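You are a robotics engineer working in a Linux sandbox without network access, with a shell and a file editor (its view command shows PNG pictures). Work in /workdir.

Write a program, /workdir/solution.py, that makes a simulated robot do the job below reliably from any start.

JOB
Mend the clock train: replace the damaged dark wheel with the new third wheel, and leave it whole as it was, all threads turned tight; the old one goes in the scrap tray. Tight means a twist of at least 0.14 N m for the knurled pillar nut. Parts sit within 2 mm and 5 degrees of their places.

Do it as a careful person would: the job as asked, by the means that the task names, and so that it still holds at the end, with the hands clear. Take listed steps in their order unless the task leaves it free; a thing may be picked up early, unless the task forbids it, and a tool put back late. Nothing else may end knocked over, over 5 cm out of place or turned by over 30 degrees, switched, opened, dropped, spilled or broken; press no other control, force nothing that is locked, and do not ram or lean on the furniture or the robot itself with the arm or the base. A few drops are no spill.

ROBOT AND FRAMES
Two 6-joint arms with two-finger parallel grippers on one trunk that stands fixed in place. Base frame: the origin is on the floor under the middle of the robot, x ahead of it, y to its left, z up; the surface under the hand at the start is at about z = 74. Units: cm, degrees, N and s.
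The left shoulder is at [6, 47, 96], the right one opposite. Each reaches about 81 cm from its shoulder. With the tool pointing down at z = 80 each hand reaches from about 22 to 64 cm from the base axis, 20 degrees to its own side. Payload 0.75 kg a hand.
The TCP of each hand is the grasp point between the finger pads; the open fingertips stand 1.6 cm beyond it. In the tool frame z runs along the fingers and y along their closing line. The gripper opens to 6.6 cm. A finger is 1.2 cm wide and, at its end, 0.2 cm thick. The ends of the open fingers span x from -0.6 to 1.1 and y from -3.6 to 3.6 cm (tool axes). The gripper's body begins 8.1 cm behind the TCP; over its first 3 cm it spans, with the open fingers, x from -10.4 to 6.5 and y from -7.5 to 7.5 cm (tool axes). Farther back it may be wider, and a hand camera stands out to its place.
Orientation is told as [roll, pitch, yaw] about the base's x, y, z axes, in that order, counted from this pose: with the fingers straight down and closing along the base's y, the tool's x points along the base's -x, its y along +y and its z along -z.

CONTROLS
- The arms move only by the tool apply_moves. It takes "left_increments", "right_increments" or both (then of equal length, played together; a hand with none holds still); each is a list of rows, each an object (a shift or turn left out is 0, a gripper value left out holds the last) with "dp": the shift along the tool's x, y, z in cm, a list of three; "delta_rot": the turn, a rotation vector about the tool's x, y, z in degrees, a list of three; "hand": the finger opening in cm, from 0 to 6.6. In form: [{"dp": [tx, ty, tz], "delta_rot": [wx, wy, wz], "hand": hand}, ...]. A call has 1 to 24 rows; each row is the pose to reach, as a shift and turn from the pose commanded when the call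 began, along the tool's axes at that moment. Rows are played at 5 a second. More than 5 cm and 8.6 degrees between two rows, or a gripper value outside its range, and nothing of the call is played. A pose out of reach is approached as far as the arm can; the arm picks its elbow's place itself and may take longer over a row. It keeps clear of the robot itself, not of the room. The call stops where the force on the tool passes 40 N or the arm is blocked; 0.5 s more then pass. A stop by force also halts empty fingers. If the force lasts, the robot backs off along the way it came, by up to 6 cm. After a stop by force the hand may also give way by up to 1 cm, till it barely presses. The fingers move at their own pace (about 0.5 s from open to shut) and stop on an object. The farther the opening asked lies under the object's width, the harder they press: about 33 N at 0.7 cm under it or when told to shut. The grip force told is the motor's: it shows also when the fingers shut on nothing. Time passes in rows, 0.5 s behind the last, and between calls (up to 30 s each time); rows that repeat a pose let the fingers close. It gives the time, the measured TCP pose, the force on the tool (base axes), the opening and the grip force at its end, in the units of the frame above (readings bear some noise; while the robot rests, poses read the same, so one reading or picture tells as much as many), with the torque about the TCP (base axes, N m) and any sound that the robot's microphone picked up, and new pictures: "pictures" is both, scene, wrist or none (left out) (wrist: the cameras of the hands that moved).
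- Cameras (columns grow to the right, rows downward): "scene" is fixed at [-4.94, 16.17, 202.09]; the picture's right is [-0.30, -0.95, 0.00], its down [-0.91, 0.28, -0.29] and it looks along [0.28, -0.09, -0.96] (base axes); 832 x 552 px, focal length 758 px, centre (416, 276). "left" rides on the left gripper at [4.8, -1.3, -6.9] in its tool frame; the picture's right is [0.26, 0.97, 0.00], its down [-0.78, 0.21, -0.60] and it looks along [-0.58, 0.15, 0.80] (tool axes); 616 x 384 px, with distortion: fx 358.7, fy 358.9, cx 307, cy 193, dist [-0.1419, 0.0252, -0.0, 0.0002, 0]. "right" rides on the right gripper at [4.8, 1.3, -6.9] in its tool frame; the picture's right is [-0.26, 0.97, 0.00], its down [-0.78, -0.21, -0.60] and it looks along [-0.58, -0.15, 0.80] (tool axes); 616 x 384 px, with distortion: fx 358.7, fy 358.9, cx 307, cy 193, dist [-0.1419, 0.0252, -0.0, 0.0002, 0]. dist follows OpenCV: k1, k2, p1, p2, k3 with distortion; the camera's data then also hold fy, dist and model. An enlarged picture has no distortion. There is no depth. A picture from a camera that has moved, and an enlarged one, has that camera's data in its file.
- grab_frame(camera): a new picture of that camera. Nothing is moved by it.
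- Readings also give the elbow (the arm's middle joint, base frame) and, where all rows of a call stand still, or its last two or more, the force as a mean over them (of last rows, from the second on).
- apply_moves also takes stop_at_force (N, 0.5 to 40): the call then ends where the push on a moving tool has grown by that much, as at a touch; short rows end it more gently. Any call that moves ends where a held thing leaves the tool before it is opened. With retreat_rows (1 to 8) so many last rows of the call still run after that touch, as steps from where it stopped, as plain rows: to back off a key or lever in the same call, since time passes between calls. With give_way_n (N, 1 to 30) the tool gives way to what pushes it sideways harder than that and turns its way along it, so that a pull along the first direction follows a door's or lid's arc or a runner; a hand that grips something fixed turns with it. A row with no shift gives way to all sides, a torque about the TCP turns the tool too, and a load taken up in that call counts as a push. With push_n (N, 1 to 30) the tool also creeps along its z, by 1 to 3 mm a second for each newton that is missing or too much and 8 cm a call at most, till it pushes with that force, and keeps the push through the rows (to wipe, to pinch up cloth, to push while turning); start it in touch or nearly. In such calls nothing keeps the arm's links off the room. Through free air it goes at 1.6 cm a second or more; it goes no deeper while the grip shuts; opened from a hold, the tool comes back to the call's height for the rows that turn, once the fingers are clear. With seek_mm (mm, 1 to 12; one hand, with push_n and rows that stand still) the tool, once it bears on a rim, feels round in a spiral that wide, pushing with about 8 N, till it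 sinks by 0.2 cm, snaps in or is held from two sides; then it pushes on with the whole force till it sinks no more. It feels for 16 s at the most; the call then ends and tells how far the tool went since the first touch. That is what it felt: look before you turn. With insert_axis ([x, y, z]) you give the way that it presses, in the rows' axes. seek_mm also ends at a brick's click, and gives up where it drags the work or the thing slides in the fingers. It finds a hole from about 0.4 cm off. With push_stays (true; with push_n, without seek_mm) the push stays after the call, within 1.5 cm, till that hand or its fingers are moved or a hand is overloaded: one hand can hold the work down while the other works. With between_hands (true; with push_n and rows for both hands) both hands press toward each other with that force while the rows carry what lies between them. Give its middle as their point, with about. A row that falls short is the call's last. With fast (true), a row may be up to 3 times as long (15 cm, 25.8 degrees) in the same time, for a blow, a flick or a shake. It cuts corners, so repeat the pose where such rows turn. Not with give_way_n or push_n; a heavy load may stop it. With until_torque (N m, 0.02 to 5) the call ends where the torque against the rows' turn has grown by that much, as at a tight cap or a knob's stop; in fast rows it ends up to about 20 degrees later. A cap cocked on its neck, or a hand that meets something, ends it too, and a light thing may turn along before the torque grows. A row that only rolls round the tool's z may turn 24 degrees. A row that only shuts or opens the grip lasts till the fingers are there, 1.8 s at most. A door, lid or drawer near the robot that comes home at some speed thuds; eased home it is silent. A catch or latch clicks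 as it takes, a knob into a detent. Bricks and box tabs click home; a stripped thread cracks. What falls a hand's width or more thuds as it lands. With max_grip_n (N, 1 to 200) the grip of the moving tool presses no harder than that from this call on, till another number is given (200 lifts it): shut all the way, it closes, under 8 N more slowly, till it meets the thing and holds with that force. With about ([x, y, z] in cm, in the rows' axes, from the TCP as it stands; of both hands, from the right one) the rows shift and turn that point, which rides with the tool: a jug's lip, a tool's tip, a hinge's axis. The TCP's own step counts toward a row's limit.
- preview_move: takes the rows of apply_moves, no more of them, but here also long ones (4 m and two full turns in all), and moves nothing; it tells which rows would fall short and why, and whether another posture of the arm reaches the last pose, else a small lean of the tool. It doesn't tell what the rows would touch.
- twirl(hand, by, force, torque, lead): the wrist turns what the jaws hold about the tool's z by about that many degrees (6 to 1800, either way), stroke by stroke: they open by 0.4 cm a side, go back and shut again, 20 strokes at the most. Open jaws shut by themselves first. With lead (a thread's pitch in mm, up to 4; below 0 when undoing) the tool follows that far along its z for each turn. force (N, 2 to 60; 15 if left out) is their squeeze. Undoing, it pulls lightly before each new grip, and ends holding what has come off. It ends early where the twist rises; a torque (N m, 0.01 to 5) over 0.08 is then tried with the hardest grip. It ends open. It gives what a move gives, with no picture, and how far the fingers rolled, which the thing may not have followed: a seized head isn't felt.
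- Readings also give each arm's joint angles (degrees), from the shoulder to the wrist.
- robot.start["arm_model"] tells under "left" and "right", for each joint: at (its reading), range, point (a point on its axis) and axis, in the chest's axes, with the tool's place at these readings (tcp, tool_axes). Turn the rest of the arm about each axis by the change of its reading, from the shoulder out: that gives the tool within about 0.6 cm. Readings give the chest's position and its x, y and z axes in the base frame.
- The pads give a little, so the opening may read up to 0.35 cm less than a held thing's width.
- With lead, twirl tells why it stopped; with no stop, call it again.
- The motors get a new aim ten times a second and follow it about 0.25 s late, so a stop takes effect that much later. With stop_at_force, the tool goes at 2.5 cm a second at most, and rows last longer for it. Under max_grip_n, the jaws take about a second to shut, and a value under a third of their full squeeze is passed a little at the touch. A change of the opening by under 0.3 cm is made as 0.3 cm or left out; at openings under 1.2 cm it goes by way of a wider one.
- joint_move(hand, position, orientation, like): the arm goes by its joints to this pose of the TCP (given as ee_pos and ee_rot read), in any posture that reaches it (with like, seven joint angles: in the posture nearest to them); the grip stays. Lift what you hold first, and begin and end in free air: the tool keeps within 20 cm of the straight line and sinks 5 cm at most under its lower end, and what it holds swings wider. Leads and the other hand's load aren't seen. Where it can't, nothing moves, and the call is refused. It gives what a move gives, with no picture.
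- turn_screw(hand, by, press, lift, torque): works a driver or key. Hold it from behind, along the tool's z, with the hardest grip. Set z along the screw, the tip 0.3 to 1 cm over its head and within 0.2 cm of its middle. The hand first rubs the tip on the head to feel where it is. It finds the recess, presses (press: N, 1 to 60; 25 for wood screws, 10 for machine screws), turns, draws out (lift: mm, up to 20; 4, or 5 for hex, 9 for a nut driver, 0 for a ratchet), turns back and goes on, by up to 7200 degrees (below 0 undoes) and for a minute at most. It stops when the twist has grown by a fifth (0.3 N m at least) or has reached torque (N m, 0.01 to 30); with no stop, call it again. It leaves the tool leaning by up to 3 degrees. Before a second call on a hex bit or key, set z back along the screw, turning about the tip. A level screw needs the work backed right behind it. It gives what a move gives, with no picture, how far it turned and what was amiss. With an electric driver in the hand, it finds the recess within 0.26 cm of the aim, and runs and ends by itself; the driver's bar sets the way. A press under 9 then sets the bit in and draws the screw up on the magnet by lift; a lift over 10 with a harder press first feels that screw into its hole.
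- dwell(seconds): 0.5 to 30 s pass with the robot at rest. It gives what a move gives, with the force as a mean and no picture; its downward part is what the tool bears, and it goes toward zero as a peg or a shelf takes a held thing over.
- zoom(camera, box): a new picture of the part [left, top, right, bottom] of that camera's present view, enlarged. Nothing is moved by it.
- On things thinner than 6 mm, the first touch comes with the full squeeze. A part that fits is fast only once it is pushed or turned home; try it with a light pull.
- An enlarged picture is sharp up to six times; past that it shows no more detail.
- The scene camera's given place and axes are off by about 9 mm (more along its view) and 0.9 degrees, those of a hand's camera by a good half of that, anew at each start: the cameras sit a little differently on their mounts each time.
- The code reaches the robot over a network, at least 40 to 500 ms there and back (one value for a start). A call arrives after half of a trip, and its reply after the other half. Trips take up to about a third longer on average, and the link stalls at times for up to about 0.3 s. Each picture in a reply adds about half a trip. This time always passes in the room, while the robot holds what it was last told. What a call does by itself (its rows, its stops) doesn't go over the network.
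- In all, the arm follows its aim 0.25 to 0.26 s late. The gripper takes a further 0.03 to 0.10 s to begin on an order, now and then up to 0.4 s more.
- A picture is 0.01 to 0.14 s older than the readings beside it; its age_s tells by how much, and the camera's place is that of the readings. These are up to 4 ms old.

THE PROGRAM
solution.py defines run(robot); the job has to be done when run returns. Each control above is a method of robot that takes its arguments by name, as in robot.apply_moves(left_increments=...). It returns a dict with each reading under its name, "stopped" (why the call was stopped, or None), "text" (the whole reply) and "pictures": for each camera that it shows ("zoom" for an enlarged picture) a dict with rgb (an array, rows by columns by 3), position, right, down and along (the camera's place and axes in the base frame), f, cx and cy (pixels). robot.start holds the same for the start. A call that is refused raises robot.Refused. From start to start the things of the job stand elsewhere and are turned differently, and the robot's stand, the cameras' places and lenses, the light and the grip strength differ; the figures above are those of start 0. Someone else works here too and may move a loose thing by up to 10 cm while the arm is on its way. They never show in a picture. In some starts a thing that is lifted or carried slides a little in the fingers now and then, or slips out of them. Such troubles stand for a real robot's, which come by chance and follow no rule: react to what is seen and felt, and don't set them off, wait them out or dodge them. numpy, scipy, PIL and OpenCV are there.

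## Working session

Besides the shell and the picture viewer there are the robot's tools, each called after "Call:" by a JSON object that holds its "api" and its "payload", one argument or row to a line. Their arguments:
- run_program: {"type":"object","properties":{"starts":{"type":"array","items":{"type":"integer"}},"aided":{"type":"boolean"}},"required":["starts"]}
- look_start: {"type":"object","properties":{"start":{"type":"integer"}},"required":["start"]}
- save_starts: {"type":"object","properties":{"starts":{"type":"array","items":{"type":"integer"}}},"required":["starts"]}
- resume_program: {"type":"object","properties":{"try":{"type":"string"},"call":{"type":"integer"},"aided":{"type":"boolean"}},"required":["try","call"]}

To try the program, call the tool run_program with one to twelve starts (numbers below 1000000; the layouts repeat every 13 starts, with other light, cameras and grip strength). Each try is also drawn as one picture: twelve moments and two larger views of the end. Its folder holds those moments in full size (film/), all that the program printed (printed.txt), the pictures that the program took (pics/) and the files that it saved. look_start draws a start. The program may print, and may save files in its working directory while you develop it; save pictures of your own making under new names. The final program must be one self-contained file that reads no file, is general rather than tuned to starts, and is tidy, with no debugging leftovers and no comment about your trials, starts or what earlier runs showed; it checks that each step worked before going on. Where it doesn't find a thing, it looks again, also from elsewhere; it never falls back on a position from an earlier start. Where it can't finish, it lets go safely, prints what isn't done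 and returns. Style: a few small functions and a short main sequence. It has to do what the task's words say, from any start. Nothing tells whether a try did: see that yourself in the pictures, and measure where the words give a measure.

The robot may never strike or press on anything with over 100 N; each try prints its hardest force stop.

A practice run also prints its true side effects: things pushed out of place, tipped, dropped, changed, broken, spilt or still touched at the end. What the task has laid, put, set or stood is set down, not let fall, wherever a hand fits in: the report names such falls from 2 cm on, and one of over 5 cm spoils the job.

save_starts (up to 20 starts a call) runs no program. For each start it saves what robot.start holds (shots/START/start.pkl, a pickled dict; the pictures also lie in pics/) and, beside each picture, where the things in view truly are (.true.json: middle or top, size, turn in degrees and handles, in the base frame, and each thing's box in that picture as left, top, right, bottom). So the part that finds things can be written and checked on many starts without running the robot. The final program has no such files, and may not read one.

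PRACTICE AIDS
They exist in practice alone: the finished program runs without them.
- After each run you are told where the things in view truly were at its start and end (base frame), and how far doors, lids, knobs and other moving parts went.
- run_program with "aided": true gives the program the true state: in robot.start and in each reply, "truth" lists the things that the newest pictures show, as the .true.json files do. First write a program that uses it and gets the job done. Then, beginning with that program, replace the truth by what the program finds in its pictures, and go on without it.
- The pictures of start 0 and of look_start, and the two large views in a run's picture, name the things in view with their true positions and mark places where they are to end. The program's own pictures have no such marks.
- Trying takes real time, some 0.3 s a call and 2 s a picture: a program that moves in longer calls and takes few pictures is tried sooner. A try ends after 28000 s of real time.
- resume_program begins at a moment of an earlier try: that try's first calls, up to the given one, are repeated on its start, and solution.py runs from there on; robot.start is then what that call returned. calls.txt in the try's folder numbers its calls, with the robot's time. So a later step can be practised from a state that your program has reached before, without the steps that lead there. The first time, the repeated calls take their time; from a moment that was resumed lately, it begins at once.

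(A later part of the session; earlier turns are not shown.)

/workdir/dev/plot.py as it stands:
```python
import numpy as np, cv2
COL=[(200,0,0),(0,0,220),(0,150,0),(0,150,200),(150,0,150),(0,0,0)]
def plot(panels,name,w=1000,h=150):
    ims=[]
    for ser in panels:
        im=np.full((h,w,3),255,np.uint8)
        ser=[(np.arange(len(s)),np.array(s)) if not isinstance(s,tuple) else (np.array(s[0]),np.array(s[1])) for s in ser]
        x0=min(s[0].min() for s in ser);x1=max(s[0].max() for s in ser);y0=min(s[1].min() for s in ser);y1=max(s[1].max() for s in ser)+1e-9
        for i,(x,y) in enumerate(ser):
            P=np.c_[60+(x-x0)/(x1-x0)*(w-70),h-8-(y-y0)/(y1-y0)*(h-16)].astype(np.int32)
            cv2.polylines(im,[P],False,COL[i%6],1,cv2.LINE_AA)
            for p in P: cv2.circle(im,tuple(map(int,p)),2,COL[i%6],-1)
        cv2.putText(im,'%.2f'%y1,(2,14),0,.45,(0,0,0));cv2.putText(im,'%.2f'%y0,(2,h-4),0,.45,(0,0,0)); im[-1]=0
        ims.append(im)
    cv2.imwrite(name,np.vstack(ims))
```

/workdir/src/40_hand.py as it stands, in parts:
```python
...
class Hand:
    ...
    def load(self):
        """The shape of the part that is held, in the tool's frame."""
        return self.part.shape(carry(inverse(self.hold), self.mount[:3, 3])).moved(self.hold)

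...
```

```bash
cd /workdir; cat src/50_bench.py dev/env.py dev/build.py dev/t_common.py dev/t6.py
```

```text
# ---------------------------------------------------------------- the parts and the table

class Part:
    """A part of the movement: how it looks, lies and is held, and where it is.

    A grasp is the tool's pose in the part's frame. With the leans, the part can be fitted; the other grasps only
    serve to move it. At the height entry over its seat it meets the hole or stud that it has to find.
    """
    spins, leans, other_grasps, rests, entry = range(0, 360, 15), (0,), (), (np.eye(4),), .6

    def __init__(self, name, key, seat):
        self.name, self.key, self.seat = name, key, seat
        self.pose, self.fitted = seat, True

    def grasp(self, spin, lean, height=None):
        height = self.lowest_hold + .5 * abs(np.sin(np.radians(lean))) if height is None else height
        return tool_pose(UP * height, spin, lean, self.pad_point(lean))

    def pad_point(self, lean):
        return FINGERTIP

    def guesses(self, place):
        """The ways in which it may lie at a place."""
        return [spun(azimuth, (*place[:2], TABLE)) @ rest for rest in self.rests for azimuth in self.azimuths]

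    @property
    def middle(self):
        return carry(self.pose, UP * self.half_height)


class Nut(Part):
    shape = staticmethod(nut_shape)
    width, opening, lowest_hold, half_height, entry = 2.16, 3.3, .3, .7, STUD_TOP - NUT_SEAT
    leans, azimuths = (0, 15, 23, 30, 37), (0,)
    footprint = circle(1.7, 0)

    def pad_point(self, lean):
        """An upright tool holds the nut on its own axis, so that its last joint alone can turn it."""
        return FINGERTIP if lean else FINGERTIP * UP


class Bridge(Part):
    shape = staticmethod(bridge_shape)
    width, opening, lowest_hold, half_height, entry = 2., 3.4, .05, .2, STUD_TOP - BRIDGE_SEAT
    spins, leans, azimuths = (0, 180), (0, 12, 24), range(0, 360, 6)
    footprint = np.vstack([lattice((-9.7, -1, 0), (9.7, 1, 0)), lattice((-1, -1.8, 0), (1, 1.8, 0))])


class Wheel(Part):
    width, opening, half_height, leans, azimuths = .6, 1.6, 3.3, (27, 20, 34), range(0, 360, 20)
    footprint = np.vstack([lattice((-3, -.8, 0), (3, .8, 0)), lattice((-.5, -2.4, 0), (2.5, 2.4, 0))])

    def __init__(self, name, key, seat, material='brass'):
        super().__init__(name, key, seat)
        radius, low, high = DISCS[key]
        self.material, self.lowest_hold = material, high + .5
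        self.other_grasps = [(lean, None) for lean in (-27, -45, -60, 45, 60)] + [(-88, 1.5), (88, 1.5)]
        self.rests = [self.lying(tilt, height) for tilt, height in (
            (np.degrees(np.arctan2(low, radius - .15)), .13), (np.degrees(np.arctan2(6.6 - high, -radius)), None),
            (30, .1), (45, .1))]

    @staticmethod
    def lying(tilt, height):
        """The wheel tipped over by so much, with its middle over the origin; on its top pivot without a height."""
        axis = turn([0, tilt, 0])[:, 2]
        return frame(turn([0, tilt, 0]), (-3.3 * axis[0], 0, -6.6 * axis[2] if height is None else height))

    def shape(self, eye):
        return wheel_shape(self.key, self.material, eye)


class Bench:
    """The table as the scene camera shows it, in square cells: what is free, and how high the rest may stand."""
    CELL, CORNER, SIZE, CLUTTER = .25, np.array([0, -70]), (380, 560), 3.

    def __init__(self, view):
        cells = np.dstack(np.mgrid[:self.SIZE[0], :self.SIZE[1]]) * self.CELL + self.CORNER
        pixels = view.project(np.dstack([cells, np.full(self.SIZE, TABLE)]))
        colours, seen = sample(cv2.blur(view.rgb, (3, 3)), pixels), sample(view.valid, pixels)
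        mat, red, paper = ((likeness(colours, name) * seen > .5).astype(np.uint8) for name in ('mat', 'red', 'paper'))
        self.free = {'mat': self.tidied(mat, 3, 0), 'red': self.tidied(red, 5, 13)}
        self.leaflets = np.minimum(2.9 * self.depth(self.tidied(paper, 25, 41, 5)), 28)

    @staticmethod
    def tidied(mask, holes, specks, grain=0):
        for operation, size in ((cv2.MORPH_OPEN, grain), (cv2.MORPH_CLOSE, holes), (cv2.MORPH_OPEN, specks)):
            mask = cv2.morphologyEx(mask, operation, np.ones((size, size), np.uint8)) if size else mask
        return mask

    def depth(self, mask):
        """How far each cell lies inside a mask."""
        return cv2.distanceTransform(mask, cv2.DIST_L2, 5) * self.CELL

    def cells(self, points):
        return np.clip((points[..., :2] - self.CORNER) / self.CELL + .5, 0, np.array(self.SIZE) - 1).astype(int)

    def read(self, layer, points):
        cells = self.cells(points)
        return layer[cells[..., 0], cells[..., 1]]

    def update(self, shape):
        """Takes in the solids that are known to stand on the table."""
        tops = np.zeros(self.SIZE, np.float32)
        for _, corners in sorted(shape.solids, key=lambda solid: solid[1][:, 2].max()):
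            paint(tops, self.cells(corners)[:, ::-1], 0, corners[:, 2].max() - TABLE)
        self.room = {name: self.depth(free * (tops == 0)) for name, free in self.free.items()}
        self.known = np.maximum(tops, self.leaflets)
        rough = np.maximum(self.known, self.CLUTTER * (self.room['mat'] == 0))
        self.rough = cv2.dilate(rough.astype(np.float32), np.ones((9, 9), np.uint8))

    def clearance(self, pose, gap):
        """How high a gripper stands over what is under it; its body counts for 0.8 cm less than its fingers."""
        fingers, body = carry(pose, finger_points(round(gap, 1))), carry(pose, GRIPPER_BODY)
        return min(np.min(fingers[:, 2] - self.read(self.known, fingers)),
                   np.min(body[:, 2] - self.read(self.rough, body)) - .8) - TABLE
import sys,pickle,json,glob,time
sys.path.insert(0,'/workdir/dev')
import build
exec(compile(build.src,'sol','exec'))
from mont import mont
from plot import plot
np.set_printoptions(precision=2,suppress=True,linewidth=200)
def draw(fit,k=0,z=1,crop=0):
    view,shape,corners=fit.terms[k]; o,e,s=fit.matches[k]
    im=cv2.resize(view.rgb.astype(np.uint8),None,fx=z,fy=z,interpolation=cv2.INTER_CUBIC); at=o.at(view.pixels(corners(fit.x)))
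    m=np.abs(np.sum((at-e)*o.normal,1))
    for p,ss,mm in zip(at,s,m):
        cv2.circle(im,tuple(np.round(((p+.5)*z-.5)*8).astype(int).tolist()),10,(0,255,0) if ss>.5 and mm<1.5 else (255,0,0) if ss>.5 else (0,80,255),-1,cv2.LINE_AA,3)
    if crop and len(at): im=cv2.getRectSubPix(im,(crop,crop),tuple(((at.min(0)+at.max(0))/2*z).tolist()))
    return im
def wire(view,shape,z=1,im=None):
    if im is None: im=cv2.resize(view.rgb.astype(np.uint8),None,fx=z,fy=z,interpolation=cv2.INTER_CUBIC)
    for m,c in shape.solids:
        h=cv2.convexHull((((view.project(c)+.5)*z-.5).clip(-5000,5000)*8).astype(np.int32)); cv2.polylines(im,[h],True,(0,255,255),1,cv2.LINE_AA,3)
    return im
def rpose(r,h): return frame(Rotation.from_euler('xyz',r[h+'_ee_rot'],degrees=True).as_matrix()@TOOL_DOWN,r[h+'_ee_pos'])
def kview(k,fingers=True):
    v=View.__new__(View); v.rgb=k['rgb'].astype(np.float32); v.valid=k['valid']; v.f=k['f']; v.centre=k['centre']; v.contrasts={}
    v.pose=k['pose']@k['mount'] if 'mount' in k else k['vpose']
    return v.without(fingers_shape(k['gap']).moved(k['pose'])) if fingers and 'mount' in k else v
def shot(s):
    st=pickle.load(open(f'/workdir/shots/{s}/start.pkl','rb')); T=json.load(open(f'/workdir/shots/{s}/pics/000_scene.true.json'))['things']
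    b=[t for t in T if t['name']=='train bridge'][0]; return st,T,spun(b['yaw'],b['centre'][:2]+[74])
import glob,sys
files=sorted(glob.glob('/workdir/src/*.py'))
src=''.join(open(f).read() for f in files)
if __name__=='__main__':
    extra=''.join('\n'+open(f).read() for f in sys.argv[1:])
    open('/workdir/solution.py','w').write(src.rstrip()+'\n'+extra)
import pickle, time
np.set_printoptions(precision=2, suppress=True, linewidth=200)
def truth_of(r, name): return [t for t in r.get('truth', []) if t['name'] == name]
def true_movement(robot):
    b = truth_of(robot.start, 'train bridge')[0]
    return frame(turn(UP * b['yaw']), b['centre'][:2] + [74])
def save(name, im): cv2.imwrite(name + '.png', np.asarray(im).astype(np.uint8)[..., ::-1])
def draw(fit,k=0):
    view,shape,corners,hidden=fit.terms[k]; o,e,s=fit.matches[k]
    im=view.rgb.astype(np.uint8).copy(); at=o.at(view.pixels(corners(fit.x)))
    m=np.abs(np.sum((at-e)*o.normal,1))
    for p,ss,mm in zip(at,s,m):
        cv2.circle(im,tuple(np.round(p*8).astype(int).tolist()),8,(0,255,0) if ss>.5 and mm<1.5 else (255,0,0) if ss>.5 else (0,80,255),-1,cv2.LINE_AA,3)
    return im
KEEP=[]
def keep(tag, h, view, **k):
    KEEP.append(dict(tag=tag, side=h.side, rgb=view.rgb.astype(np.uint8), valid=view.valid, f=view.f, centre=view.centre, vpose=view.pose, pose=h.pose, mount=h.mount, gap=h.gap, **k))
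    pickle.dump(KEEP, open('keep.pkl','wb'))
def look(h, M, fitted, tag='look'):
    v = h.picture(); ok = h.sight(v, movement_shape(fitted).moved(M))
    print(tag, ok, 'x', h.fit.x, 'sup %.2f n %d' % (h.fit.support, h.fit.count), 'sd', np.sqrt(np.diag(h.fit.doubt)))
    keep(tag, h, v); return v
def state(h, tag=''):
    print(tag, 't', h.reply['time'], 'tip', carry(h.pose, FINGERTIP), 'gap', h.gap, h.squeeze, 'F', h.force, 'T', h.torque, 'lag', h.aim - h.joints, h.reply['stopped'] or '', [l for l in h.reply['text'].split('\n') if not l.startswith(('left', 'right', 'chest', 'time'))] or '')
def at_tip(p, yaw, lean, point=FINGERTIP):
    T = tool_pose(p, yaw, lean); return shifted(T, -T[:3, :3] @ point)
ALL = {'third', 'escape', 'bridge', *PILLARS}
def begin(robot, side='right'):
    M = true_movement(robot); h = Hand(robot, side)
    v0 = View(robot.start['pictures'][side])
    h.jump(h.reading)
    c = M[:3, 3]; az = bearing(c - h.chain.shoulder)
    T = tool_pose(c - heading(az) * 6 + UP * 20, az - 20, 0)
    while h.joints_for(T) is None: T = shifted(T, -heading(az))
    h.follow([h.joints_for(T)])
    v1 = h.picture()
    print('mount', h.find_mount([v0, v1]), h.mount[:3, 3])
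    look(h, M, ALL)
    return M, h
class Count:
    def __init__(s, robot, n=0): s.__dict__.update(r=robot, n=n, start=robot.start, Refused=robot.Refused)
    def __getattr__(s, k):
        f = getattr(s.r, k)
        def g(**kw):
            s.n += 1; r = f(**kw); s.last = r; return r
        return g
class Pk(pickle.Pickler):
    def persistent_id(s, o):
        if isinstance(o, Count): return 'robot'
        if isinstance(o, Fit): return 'none'
        if isinstance(o, type) and o.__name__ in globals() and globals()[o.__name__] is o and o.__module__ == Hand.__module__: return 'cls:' + o.__name__
def checkpoint(robot, name, obj):
    with open(name + '.ck', 'wb') as f: Pk(f).dump((robot.n, obj))
    print('CHECKPOINT', name, 'call', robot.n)
def restore(robot, path):
    class U(pickle.Unpickler):
        def persistent_load(s, i): return robot if i == 'robot' else None if i == 'none' else globals()[i[4:]]
    robot.n, obj = U(open('/workdir/runs/' + path + '.ck', 'rb')).load(); return obj
def tr(h, *names):
    r = h.robot.last
    print('   truth', [(t['name'][:6], t['centre'], t['yaw'], t['tilt']) for t in r.get('truth', []) if any(n in t['name'] for n in names) and 'centre' in t])
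def pic(h, tag, *names):
    v = h.picture(); keep(tag, h, v, truth=h.robot.last.get('truth')); tr(h, *names); return v
def extra(h): return [l for l in h.reply['text'].split('\n') if not l.startswith(('left', 'right', 'chest', 'time'))] or ''
def brief(h, tag, G):
    print(tag, 't', h.reply['time'], 'd', difference(h.pose, G), 'gap', h.gap, 'F', h.force, 'T', h.torque, h.reply['stopped'] or '', extra(h))
def swing(h, p, lean, y0, y1, P, step, rise=0):
    n = int(np.ceil(abs(y1 - y0) / step)); path = [h.joints]
    for k in range(n + 1):
        path.append(h.joints_for(at_tip(p + UP * rise * k / n, y0 + (y1 - y0) * k / n, lean, P), path[-1]))
    return path[1:]
def aims_of(h, path): return [h.aim_at(b, b - (b - a) * (np.abs(b - a) > .12)) for a, b in zip(path, path[1:])]
def log(h, tag, p, P): print(tag, h.reply['time'], carry(h.pose, P) - p, 'gap', h.gap, h.squeeze, 'F', h.force, 'T', h.torque, 'lag', h.aim - h.joints, h.reply['stopped'] or '', extra(h))
def fit_nut(h, M, x, xy, lean, half, step, n, light, dyaw=0):
    P = np.array([0, 0, 1.6]) if lean == 0 else np.array([.25, 0, 1.25]); up = .45 if lean == 0 else .9
    q = np.r_[xy, 74 + up]; az = bearing(q - h.chain.shoulder); G = at_tip(q, az + dyaw, lean, P)
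    h.line(shifted(h.pose, UP * (94 - h.pose[2, 3])))
    h.follow([h.joints_for(shifted(G, UP * 12))], gap=3.4); h.line(shifted(G, UP * 3)); pic(h, 'nut_above', 'nut'); h.line(G, speed=1); h.settle(G, P, across=.1, tries=4); h.grip(0)
    h.line(shifted(G, UP * 12)); pic(h, 'nut_held', 'nut')
    p = carry(M, [x, 0, 8 + up]); az = bearing(p - h.chain.shoulder); G = at_tip(p, az, lean, P)
    h.follow([h.joints_for(shifted(G, UP * 3))]); look(h, M, {'third', 'escape', 'bridge'})
    path = swing(h, p + UP * 1.6, lean, az, az + half, P, 10); h.follow(path[:1], speed=1); A = aims_of(h, path); h.play(A + A[-1:], fast=True)
    G = at_tip(p, az + half, lean, P); h.settle(shifted(G, UP * 1.4), P, tries=5); log(h, 'above', p, P); pic(h, 'nut_over', 'nut')
    for z in (.9, .6, .3):
        h.line(shifted(G, UP * z), speed=.25, free=False); log(h, 'down %s' % z, p, P)
    pic(h, 'nut_down', 'nut'); rise = .6
    for i in range(n):
        A = aims_of(h, swing(h, p + UP * (rise - (.3 if i == 0 else 0)), lean, az + half, az - half, P, step, -half / 1800))
        h.play([h.aim] * 2 + A + A[-1:], 0 if i == 0 else light, fast=True); log(h, 'turned %d' % i, p, P)
        rise = max(0, rise - half / 1800)
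        if i < 2:
            h.line(at_tip(p + UP * (rise + .8), az - half, lean, P), speed=.5, free=False); log(h, '  pull', p, P); pic(h, 'nut_pull', 'nut')
        path = swing(h, p + UP * rise, lean, az - half, az + half, P, step)
        h.play([path[0] + h.lag.mean(0)], fast=True); A = aims_of(h, path); h.play([h.aim] + A + A[-1:], 3.2, fast=True)
    pic(h, 'nut_run', 'nut'); h.grip(0); log(h, 'full', p, P)
    return p, az, P
def wind(h, p, az, P, lean, angles):
    for a in angles:
        j = h.joints_for(at_tip(p, az - a, lean, P)); h.play([h.aim_at(j, h.joints)] * 2, fast=True); log(h, 'wind %d' % a, p, P)
def probe(h):
    import re
    A = h.chain.forward(h.aim)[0]; out = []
    for z in (75, 80, 86, 92):
        for yaw, lean in ((0, 0), (45, 0), (90, 0), (150, 0), (0, 35), (45, 35), (90, 35), (0, -35), (90, -35), (45, 60)):
            rows = []
            for x in (36, 8):
                s = inverse(A) @ at_tip(np.array([x, -12, z]), yaw, lean); rows.append({'dp': s[:3, 3].tolist(), 'delta_rot': turn_of(s[:3, :3]).tolist()})
            out.append((z, yaw, lean, h.robot.preview_move(**{h.side + '_increments': rows})['text']))
    pickle.dump(out, open('probe.pkl', 'wb'))
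def run(robot):
    robot = Count(robot); M, h, g = restore(robot, '009_start5/nut2'); probe(h)
    p, az, P = fit_nut(h, M, 8.7, (29.7, 5.7), 0, 160, 24, 8, 1.9)
    checkpoint(robot, 'nut_on', (M, h, g, p, az, P))
    wind(h, p, az + 160, P, 0, [2, 4, 6, 8, 11, 14, 18, 24, 32, 45, 60, 80]); pic(h, 'nut_wound', 'nut')
    h.grip(3.4); h.line(shifted(h.pose, UP * 3))
    p, az, P = fit_nut(h, M, -8.7, (22.6, -17.4), 35, 50, 17, 3, 1.9, -85)
    checkpoint(robot, 'nut_lean', (M, h, g, p, az, P))
```

View /workdir/start0/pics/000_scene.png

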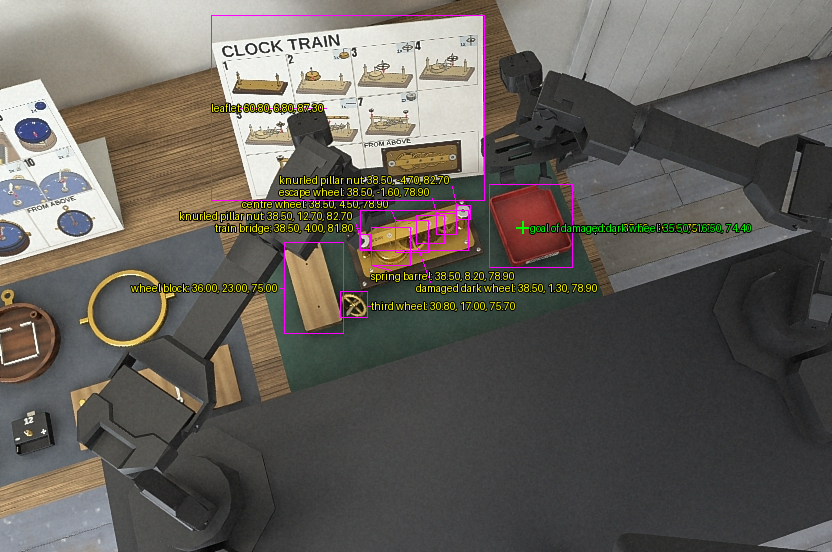

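```bash
cd /workdir; ls runs runs/013_start5 runs/010_start5 runs/009_start5; cat runs/013_start5/printed.txt | cut -c1-260 | head -60; python3 - <<'E'
import json
for t in json.load(open('shots/0/pics/000_scene.true.json'))['things']: print(t)
E
```

```text
runs:
002_start1
003_start1
004_start5
005_start5
006_start2
007_start2
007_start5
008_start5
009_start5
010_start5
011_start5
012_start5
013_start5

runs/009_start5:
calls.txt
film
film.png
keep.pkl
nut1.ck
nut2.ck
pics
printed.txt
solution.py

runs/010_start5:
bridge_off.ck
bridge_up.ck
calls.txt
escape_up.ck
film
film.png
keep.pkl
pics
printed.txt
solution.py

runs/013_start5:
calls.txt
film
film.png
keep.pkl
nut_on.ck
pics
printed.txt
probe.pkl
solution.py
   truth [('knurle', [29.7, 5.7, 74.7], -64.0, 0), ('knurle', [22.6, -17.4, 74.7], -78.0, 0)]
   truth [('knurle', [29.7, 5.6, 86.4], -63.0, 1), ('knurle', [22.6, -17.4, 74.7], -78.0, 0)]
look True x [ 0.04 -0.03  0.1   0.07  0.12 -0.1 ] sup 0.77 n 301 sd [0.05 0.03 0.04 0.15 0.22 0.07]
above 451.4 [-0.06  0.02  1.32] gap 2.09 22.1 F [-1.  -0.4 -0.9] T [ 0.01 -0.04 -0.02] lag [-0.05 -1.19 -0.58  0.14 -0.22 -0.1 ]  
   truth [('knurle', [38.5, -14.6, 84.2], 77.0, 0), ('knurle', [22.6, -17.4, 74.7], -78.0, 0)]
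down 0.9 453.2 [0.08 0.06 1.  ] gap 2.09 21.4 F [ 1.5 -0.2  1.3] T [-0.04  0.05  0.01] lag [ 0.22 -0.42 -0.03 -0.02 -0.1   0.26]  
down 0.6 454.6 [0.06 0.05 0.78] gap 2.09 22.6 F [-0.2 -0.8  5.6] T [-0.11  0.09  0.01] lag [ 0.21 -0.36  0.05  0.03 -0.33  0.27]  
down 0.3 456.1 [0.13 0.09 0.66] gap 2.07 21.7 F [-0.4 -1.5  5.6] T [-0.06  0.1   0.02] lag [ 0.24 -0.2   0.15  0.03 -0.4   0.21]  
   truth [('knurle', [38.6, -14.6, 83.5], 81.0, 8), ('knurle', [22.6, -17.4, 74.7], -78.0, 0)]
turned 0 460.6 [0.04 0.01 0.64] gap 2.04 21.8 F [-2.  -1.7  5.1] T [-0.12  0.14  0.03] lag [ 0.   -0.83 -0.27  0.11 -0.77  0.14]  
  pull 462.0 [0.19 0.19 1.47] gap 2.04 22.2 F [ 0.4  2.6 -2.3] T [-0.08  0.02 -0.03] lag [ 0.17 -1.83 -0.79  0.15  0.22 -0.14]  
   truth [('knurle', [38.8, -14.4, 84.4], 124.0, 3), ('knurle', [22.6, -17.4, 74.7], -78.0, 0)]
turned 1 471.9 [0.24 0.22 0.97] gap 1.85 0.1 F [-0.9 -0.9  0.9] T [-0.01  0.02  0.03] lag [-0.01 -0.73 -0.2   0.11 -0.17  0.52]  
  pull 473.0 [0.08 0.04 1.15] gap 1.85 0.1 F [-0.4  0.1 -2.6] T [ 0.03 -0.02  0.01] lag [ 0.08 -2.2  -0.44  0.26 -0.28 -0.07]  
   truth [('knurle', [54.3, -12.6, 75.2], 39.0, 140), ('knurle', [22.6, -17.4, 74.7], -78.0, 0)]
turned 2 483.0 [0.28 0.19 0.82] gap 1.85 0.0 F [ 1.4 -0.1  1.5] T [0.01 0.06 0.  ] lag [ 0.01 -0.77 -0.25  0.23 -0.05  0.27]  
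turned 3 492.6 [0.21 0.21 0.73] gap 1.85 0.1 F [-0.7 -0.4  1.1] T [-0.01  0.03  0.05] lag [ 0.01 -0.76 -0.28  0.01 -0.1   0.48]  
turned 4 502.0 [0.27 0.24 0.64] gap 1.85 0.1 F [-0.3 -0.4 -0.1] T [-0.01  0.01  0.05] lag [ 0.02 -0.78 -0.23  0.09 -0.    0.33]  
turned 5 511.6 [0.22 0.24 0.58] gap 1.85 0.1 F [-1.4 -1.1  0.9] T [-0.01 -0.01  0.05] lag [ 0.02 -0.72 -0.29 -0.04 -0.02  0.8 ]  
turned 6 521.1 [0.2  0.26 0.54] gap 1.85 0.0 F [0.1 0.6 0.3] T [-0.02  0.    0.05] lag [ 0.02 -0.69 -0.23 -0.15 -0.15  0.86]  
turned 7 530.8 [0.27 0.21 0.36] gap 1.85 0.0 F [ 0.1 -1.   0.3] T [ 0.03 -0.01  0.03] lag [ 0.04 -0.77 -0.34  0.09  0.1   0.44]  
   truth [('knurle', [54.3, -12.6, 75.2], 39.0, 140), ('knurle', [22.6, -17.4, 74.7], -78.0, 0)]
full 538.1 [0.23 0.06 0.4 ] gap 0.5 22.1 F [-0.5 -1.1  4.1] T [-0.03 -0.01 -0.03] lag [ 0.15 -0.85 -0.3   0.05 -0.24  0.19]  
CHECKPOINT nut_on call 288
wind 2 539.5 [0.24 0.06 0.4 ] gap 0.48 21.8 F [ 2.8 -0.5  9.2] T [-0.15  0.06  0.01] lag [ 0.29 -0.14  0.14  0.34 -0.27  0.33]  
wind 4 540.6 [0.26 0.05 0.41] gap 0.45 21.5 F [ 0.  -2.4 10.2] T [-0.05  0.01  0.02] lag [ 0.18 -0.11  0.11  0.56 -0.22  0.24]  
wind 6 541.8 [0.33 0.06 0.44] gap 0.36 22.5 F [ 1.2 -0.8 10.9] T [-0.12  0.09  0.02] lag [ 0.35 -0.14  0.21  0.58 -0.24  0.37]  
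wind 8 543.5 [0.38 0.08 0.48] gap 0.0 17.1 F [-0.4 -0.7  1.4] T [-0.02 -0.06 -0.04] lag [-0.02 -1.16 -0.64  0.09 -0.04 -0.03] stopped in row 2 (right hand): the held thing left the tool; the commanded pose is now the measured one ['stopped in row 2 (right hand
wind 11 544.7 [0.37 0.09 0.47] gap 0.0 17.2 F [ 2.2 -0.8 10.8] T [-0.06  0.05  0.06] lag [ 0.4  -0.09  0.2   0.5   0.04  0.16]  
wind 14 545.9 [0.38 0.08 0.47] gap 0.0 17.7 F [ 2.4  0.5 12.7] T [-0.06  0.1   0.02] lag [ 0.43 -0.1   0.22  0.44 -0.07  0.14]  
wind 18 547.0 [0.37 0.06 0.47] gap 0.0 17.5 F [ 2.7 -0.7 11.4] T [-0.05  0.06  0.01] lag [ 0.42 -0.04  0.1   0.5  -0.02  0.3 ]  
wind 24 548.2 [0.37 0.04 0.48] gap 0.0 17.4 F [ 1.5 -1.1  7.3] T [ 0.05 -0.1   0.06] lag [ 0.44 -0.03  0.11  0.51  0.06  0.42]  
wind 32 549.4 [0.37 0.01 0.47] gap 0.0 17.0 F [ 3.  -0.6 13.2] T [-0.07  0.07  0.06] lag [ 0.47  0.02 -0.01  0.49  0.17  0.27]  
wind 45 550.6 [ 0.36 -0.03  0.46] gap 0.0 17.1 F [ 1.3 -1.5 12.8] T [-0.03  0.06  0.04] lag [ 0.5   0.06 -0.08  0.48  0.19  0.13]  
wind 60 551.8 [ 0.34 -0.07  0.46] gap 0.0 17.2 F [ 1.3 -2.3 12.4] T [-0.02  0.04  0.07] lag [ 0.51  0.05 -0.07  0.49  0.05  0.24]  
wind 80 552.9 [ 0.28 -0.11  0.48] gap 0.0 17.8 F [-1.  -3.4 11.5] T [0.04 0.01 0.04] lag [ 0.49  0.06 -0.05  0.51 -0.19  0.02]  
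   truth [('knurle', [54.3, -12.6, 75.2], 39.0, 140), ('knurle', [22.6, -17.4, 74.7], -78.0, 0)]
   truth [('knurle', [54.3, -12.6, 75.2], 39.0, 140), ('knurle', [22.6, -17.4, 74.7], -78.0, 0)]
Traceback (most recent call last):
  File "solution.py", line 746, in run
    p, az, P = fit_nut(h, M, -8.7, (22.6, -17.4), 35, 50, 17, 3, 1.9, -85)
               ~~~~~~~^^^^^^^^^^^^^^^^^^^^^^^^^^^^^^^^^^^^^^^^^^^^^^^^^^^^
  File "solution.py", line 709, in fit_nut
    h.line(shifted(G, UP * 12)); pic(h, 'nut_held', 'nut')
    ~~~~~~^^^^^^^^^^^^^^^^^^^^^
  File "solution.py", line 548, in line
    return self.follow(path[1:], **options)
           ~~~~~~~~~~~^^^^^^^^^^^^^^^^^^^^^
  File "solution.py", line 534, in follow
    done = self.play(aims + aims[-1:], **options)
  File "solution.py", line 500, in play
    self.take(self.robot.apply_moves(**{self.side + '_increments': rows}, **options))
              ~~~~~~~~~~~~~~~~~~~~~~^^^^^^^^^^^^^^^^^^^^^^^^^^^^^^^^^^^^^^^^^^^^^^^^
  File "solution.py", line 674, in g
    s.n += 1; r = f(**kw); s.last = r; return r
                  ~^^^^^^
{'name': 'spring barrel', 'centre': [38.5, 8.2, 78.9], 'size': [6.2, 6.2, 6.6], 'yaw': -90.0, 'tilt': 0, 'foot_top_z': [75.6, 82.2], 'box': [371, 227, 410, 265]}
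{'name': 'centre wheel', 'centre': [38.5, 4.5, 78.9], 'size': [5.2, 5.2, 6.6], 'yaw': -90.0, 'tilt': 0, 'foot_top_z': [75.6, 82.2], 'box': [395, 220, 428, 252]}
{'name': 'third wheel', 'centre': [30.8, 17.0, 75.7], 'size': [4.4, 4.4, 6.6], 'yaw': 88.0, 'tilt': 60, 'foot_top_z': [71.5, 80.0], 'box': [340, 291, 367, 317]}
{'name': 'escape wheel', 'centre': [38.5, -1.6, 78.9], 'size': [3.3, 3.3, 6.6], 'yaw': -90.0, 'tilt': 0, 'foot_top_z': [75.6, 82.2], 'box': [436, 213, 456, 234]}
{'name': 'train bridge', 'centre': [38.5, 4.0, 81.8], 'size': [19.4, 2.0, 0.4], 'yaw': -90.0, 'tilt': 0, 'foot_top_z': [81.6, 82.0], 'box': [360, 210, 468, 250]}
{'name': 'knurled pillar nut', 'centre': [38.5, 12.7, 82.7], 'size': [2.1, 2.1, 1.3], 'yaw': -90.0, 'tilt': 0, 'foot_top_z': [82.0, 83.3], 'box': [359, 234, 370, 249]}
{'name': 'knurled pillar nut', 'centre': [38.5, -4.7, 82.7], 'size': [2.1, 2.1, 1.3], 'yaw': -90.0, 'tilt': 0, 'foot_top_z': [82.0, 83.3], 'box': [456, 205, 470, 219]}
{'name': 'damaged dark wheel', 'centre': [38.5, 1.3, 78.9], 'size': [4.4, 4.4, 6.6], 'yaw': -90.0, 'tilt': 0, 'foot_top_z': [75.6, 82.2], 'box': [416, 215, 444, 243]}
{'name': 'scrap', 'top': [35.5, -16.5, 74.4], 'size': [10.4, 12.4], 'yaw': -90.0}
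{'name': 'scrap tray', 'centre': [35.5, -16.5, 75.2], 'size': [11.0, 13.0, 2.4], 'yaw': -90.0, 'tilt': 0, 'foot_top_z': [74.0, 76.4], 'box': [489, 184, 572, 267]}
{'name': 'wheel block', 'centre': [36.0, 23.0, 75.0], 'size': [6.4, 15.0, 2.0], 'yaw': -90.0, 'tilt': 0, 'foot_top_z': [74.0, 76.0], 'box': [284, 242, 343, 333]}
{'name': 'leaflet', 'centre': [60.8, 6.8, 87.3], 'size': [42.0, 19.3, 26.5], 'yaw': -101.0, 'tilt': 0, 'foot_top_z': [74.0, 100.5], 'box': [211, 15, 484, 200]}
{'name': 'sweep hand', 'centre': [25.5, 43.5, 76.1], 'size': [0.9, 7.0, 0.4], 'yaw': -90.0, 'tilt': 0, 'foot_top_z': [75.9, 76.3]}
```

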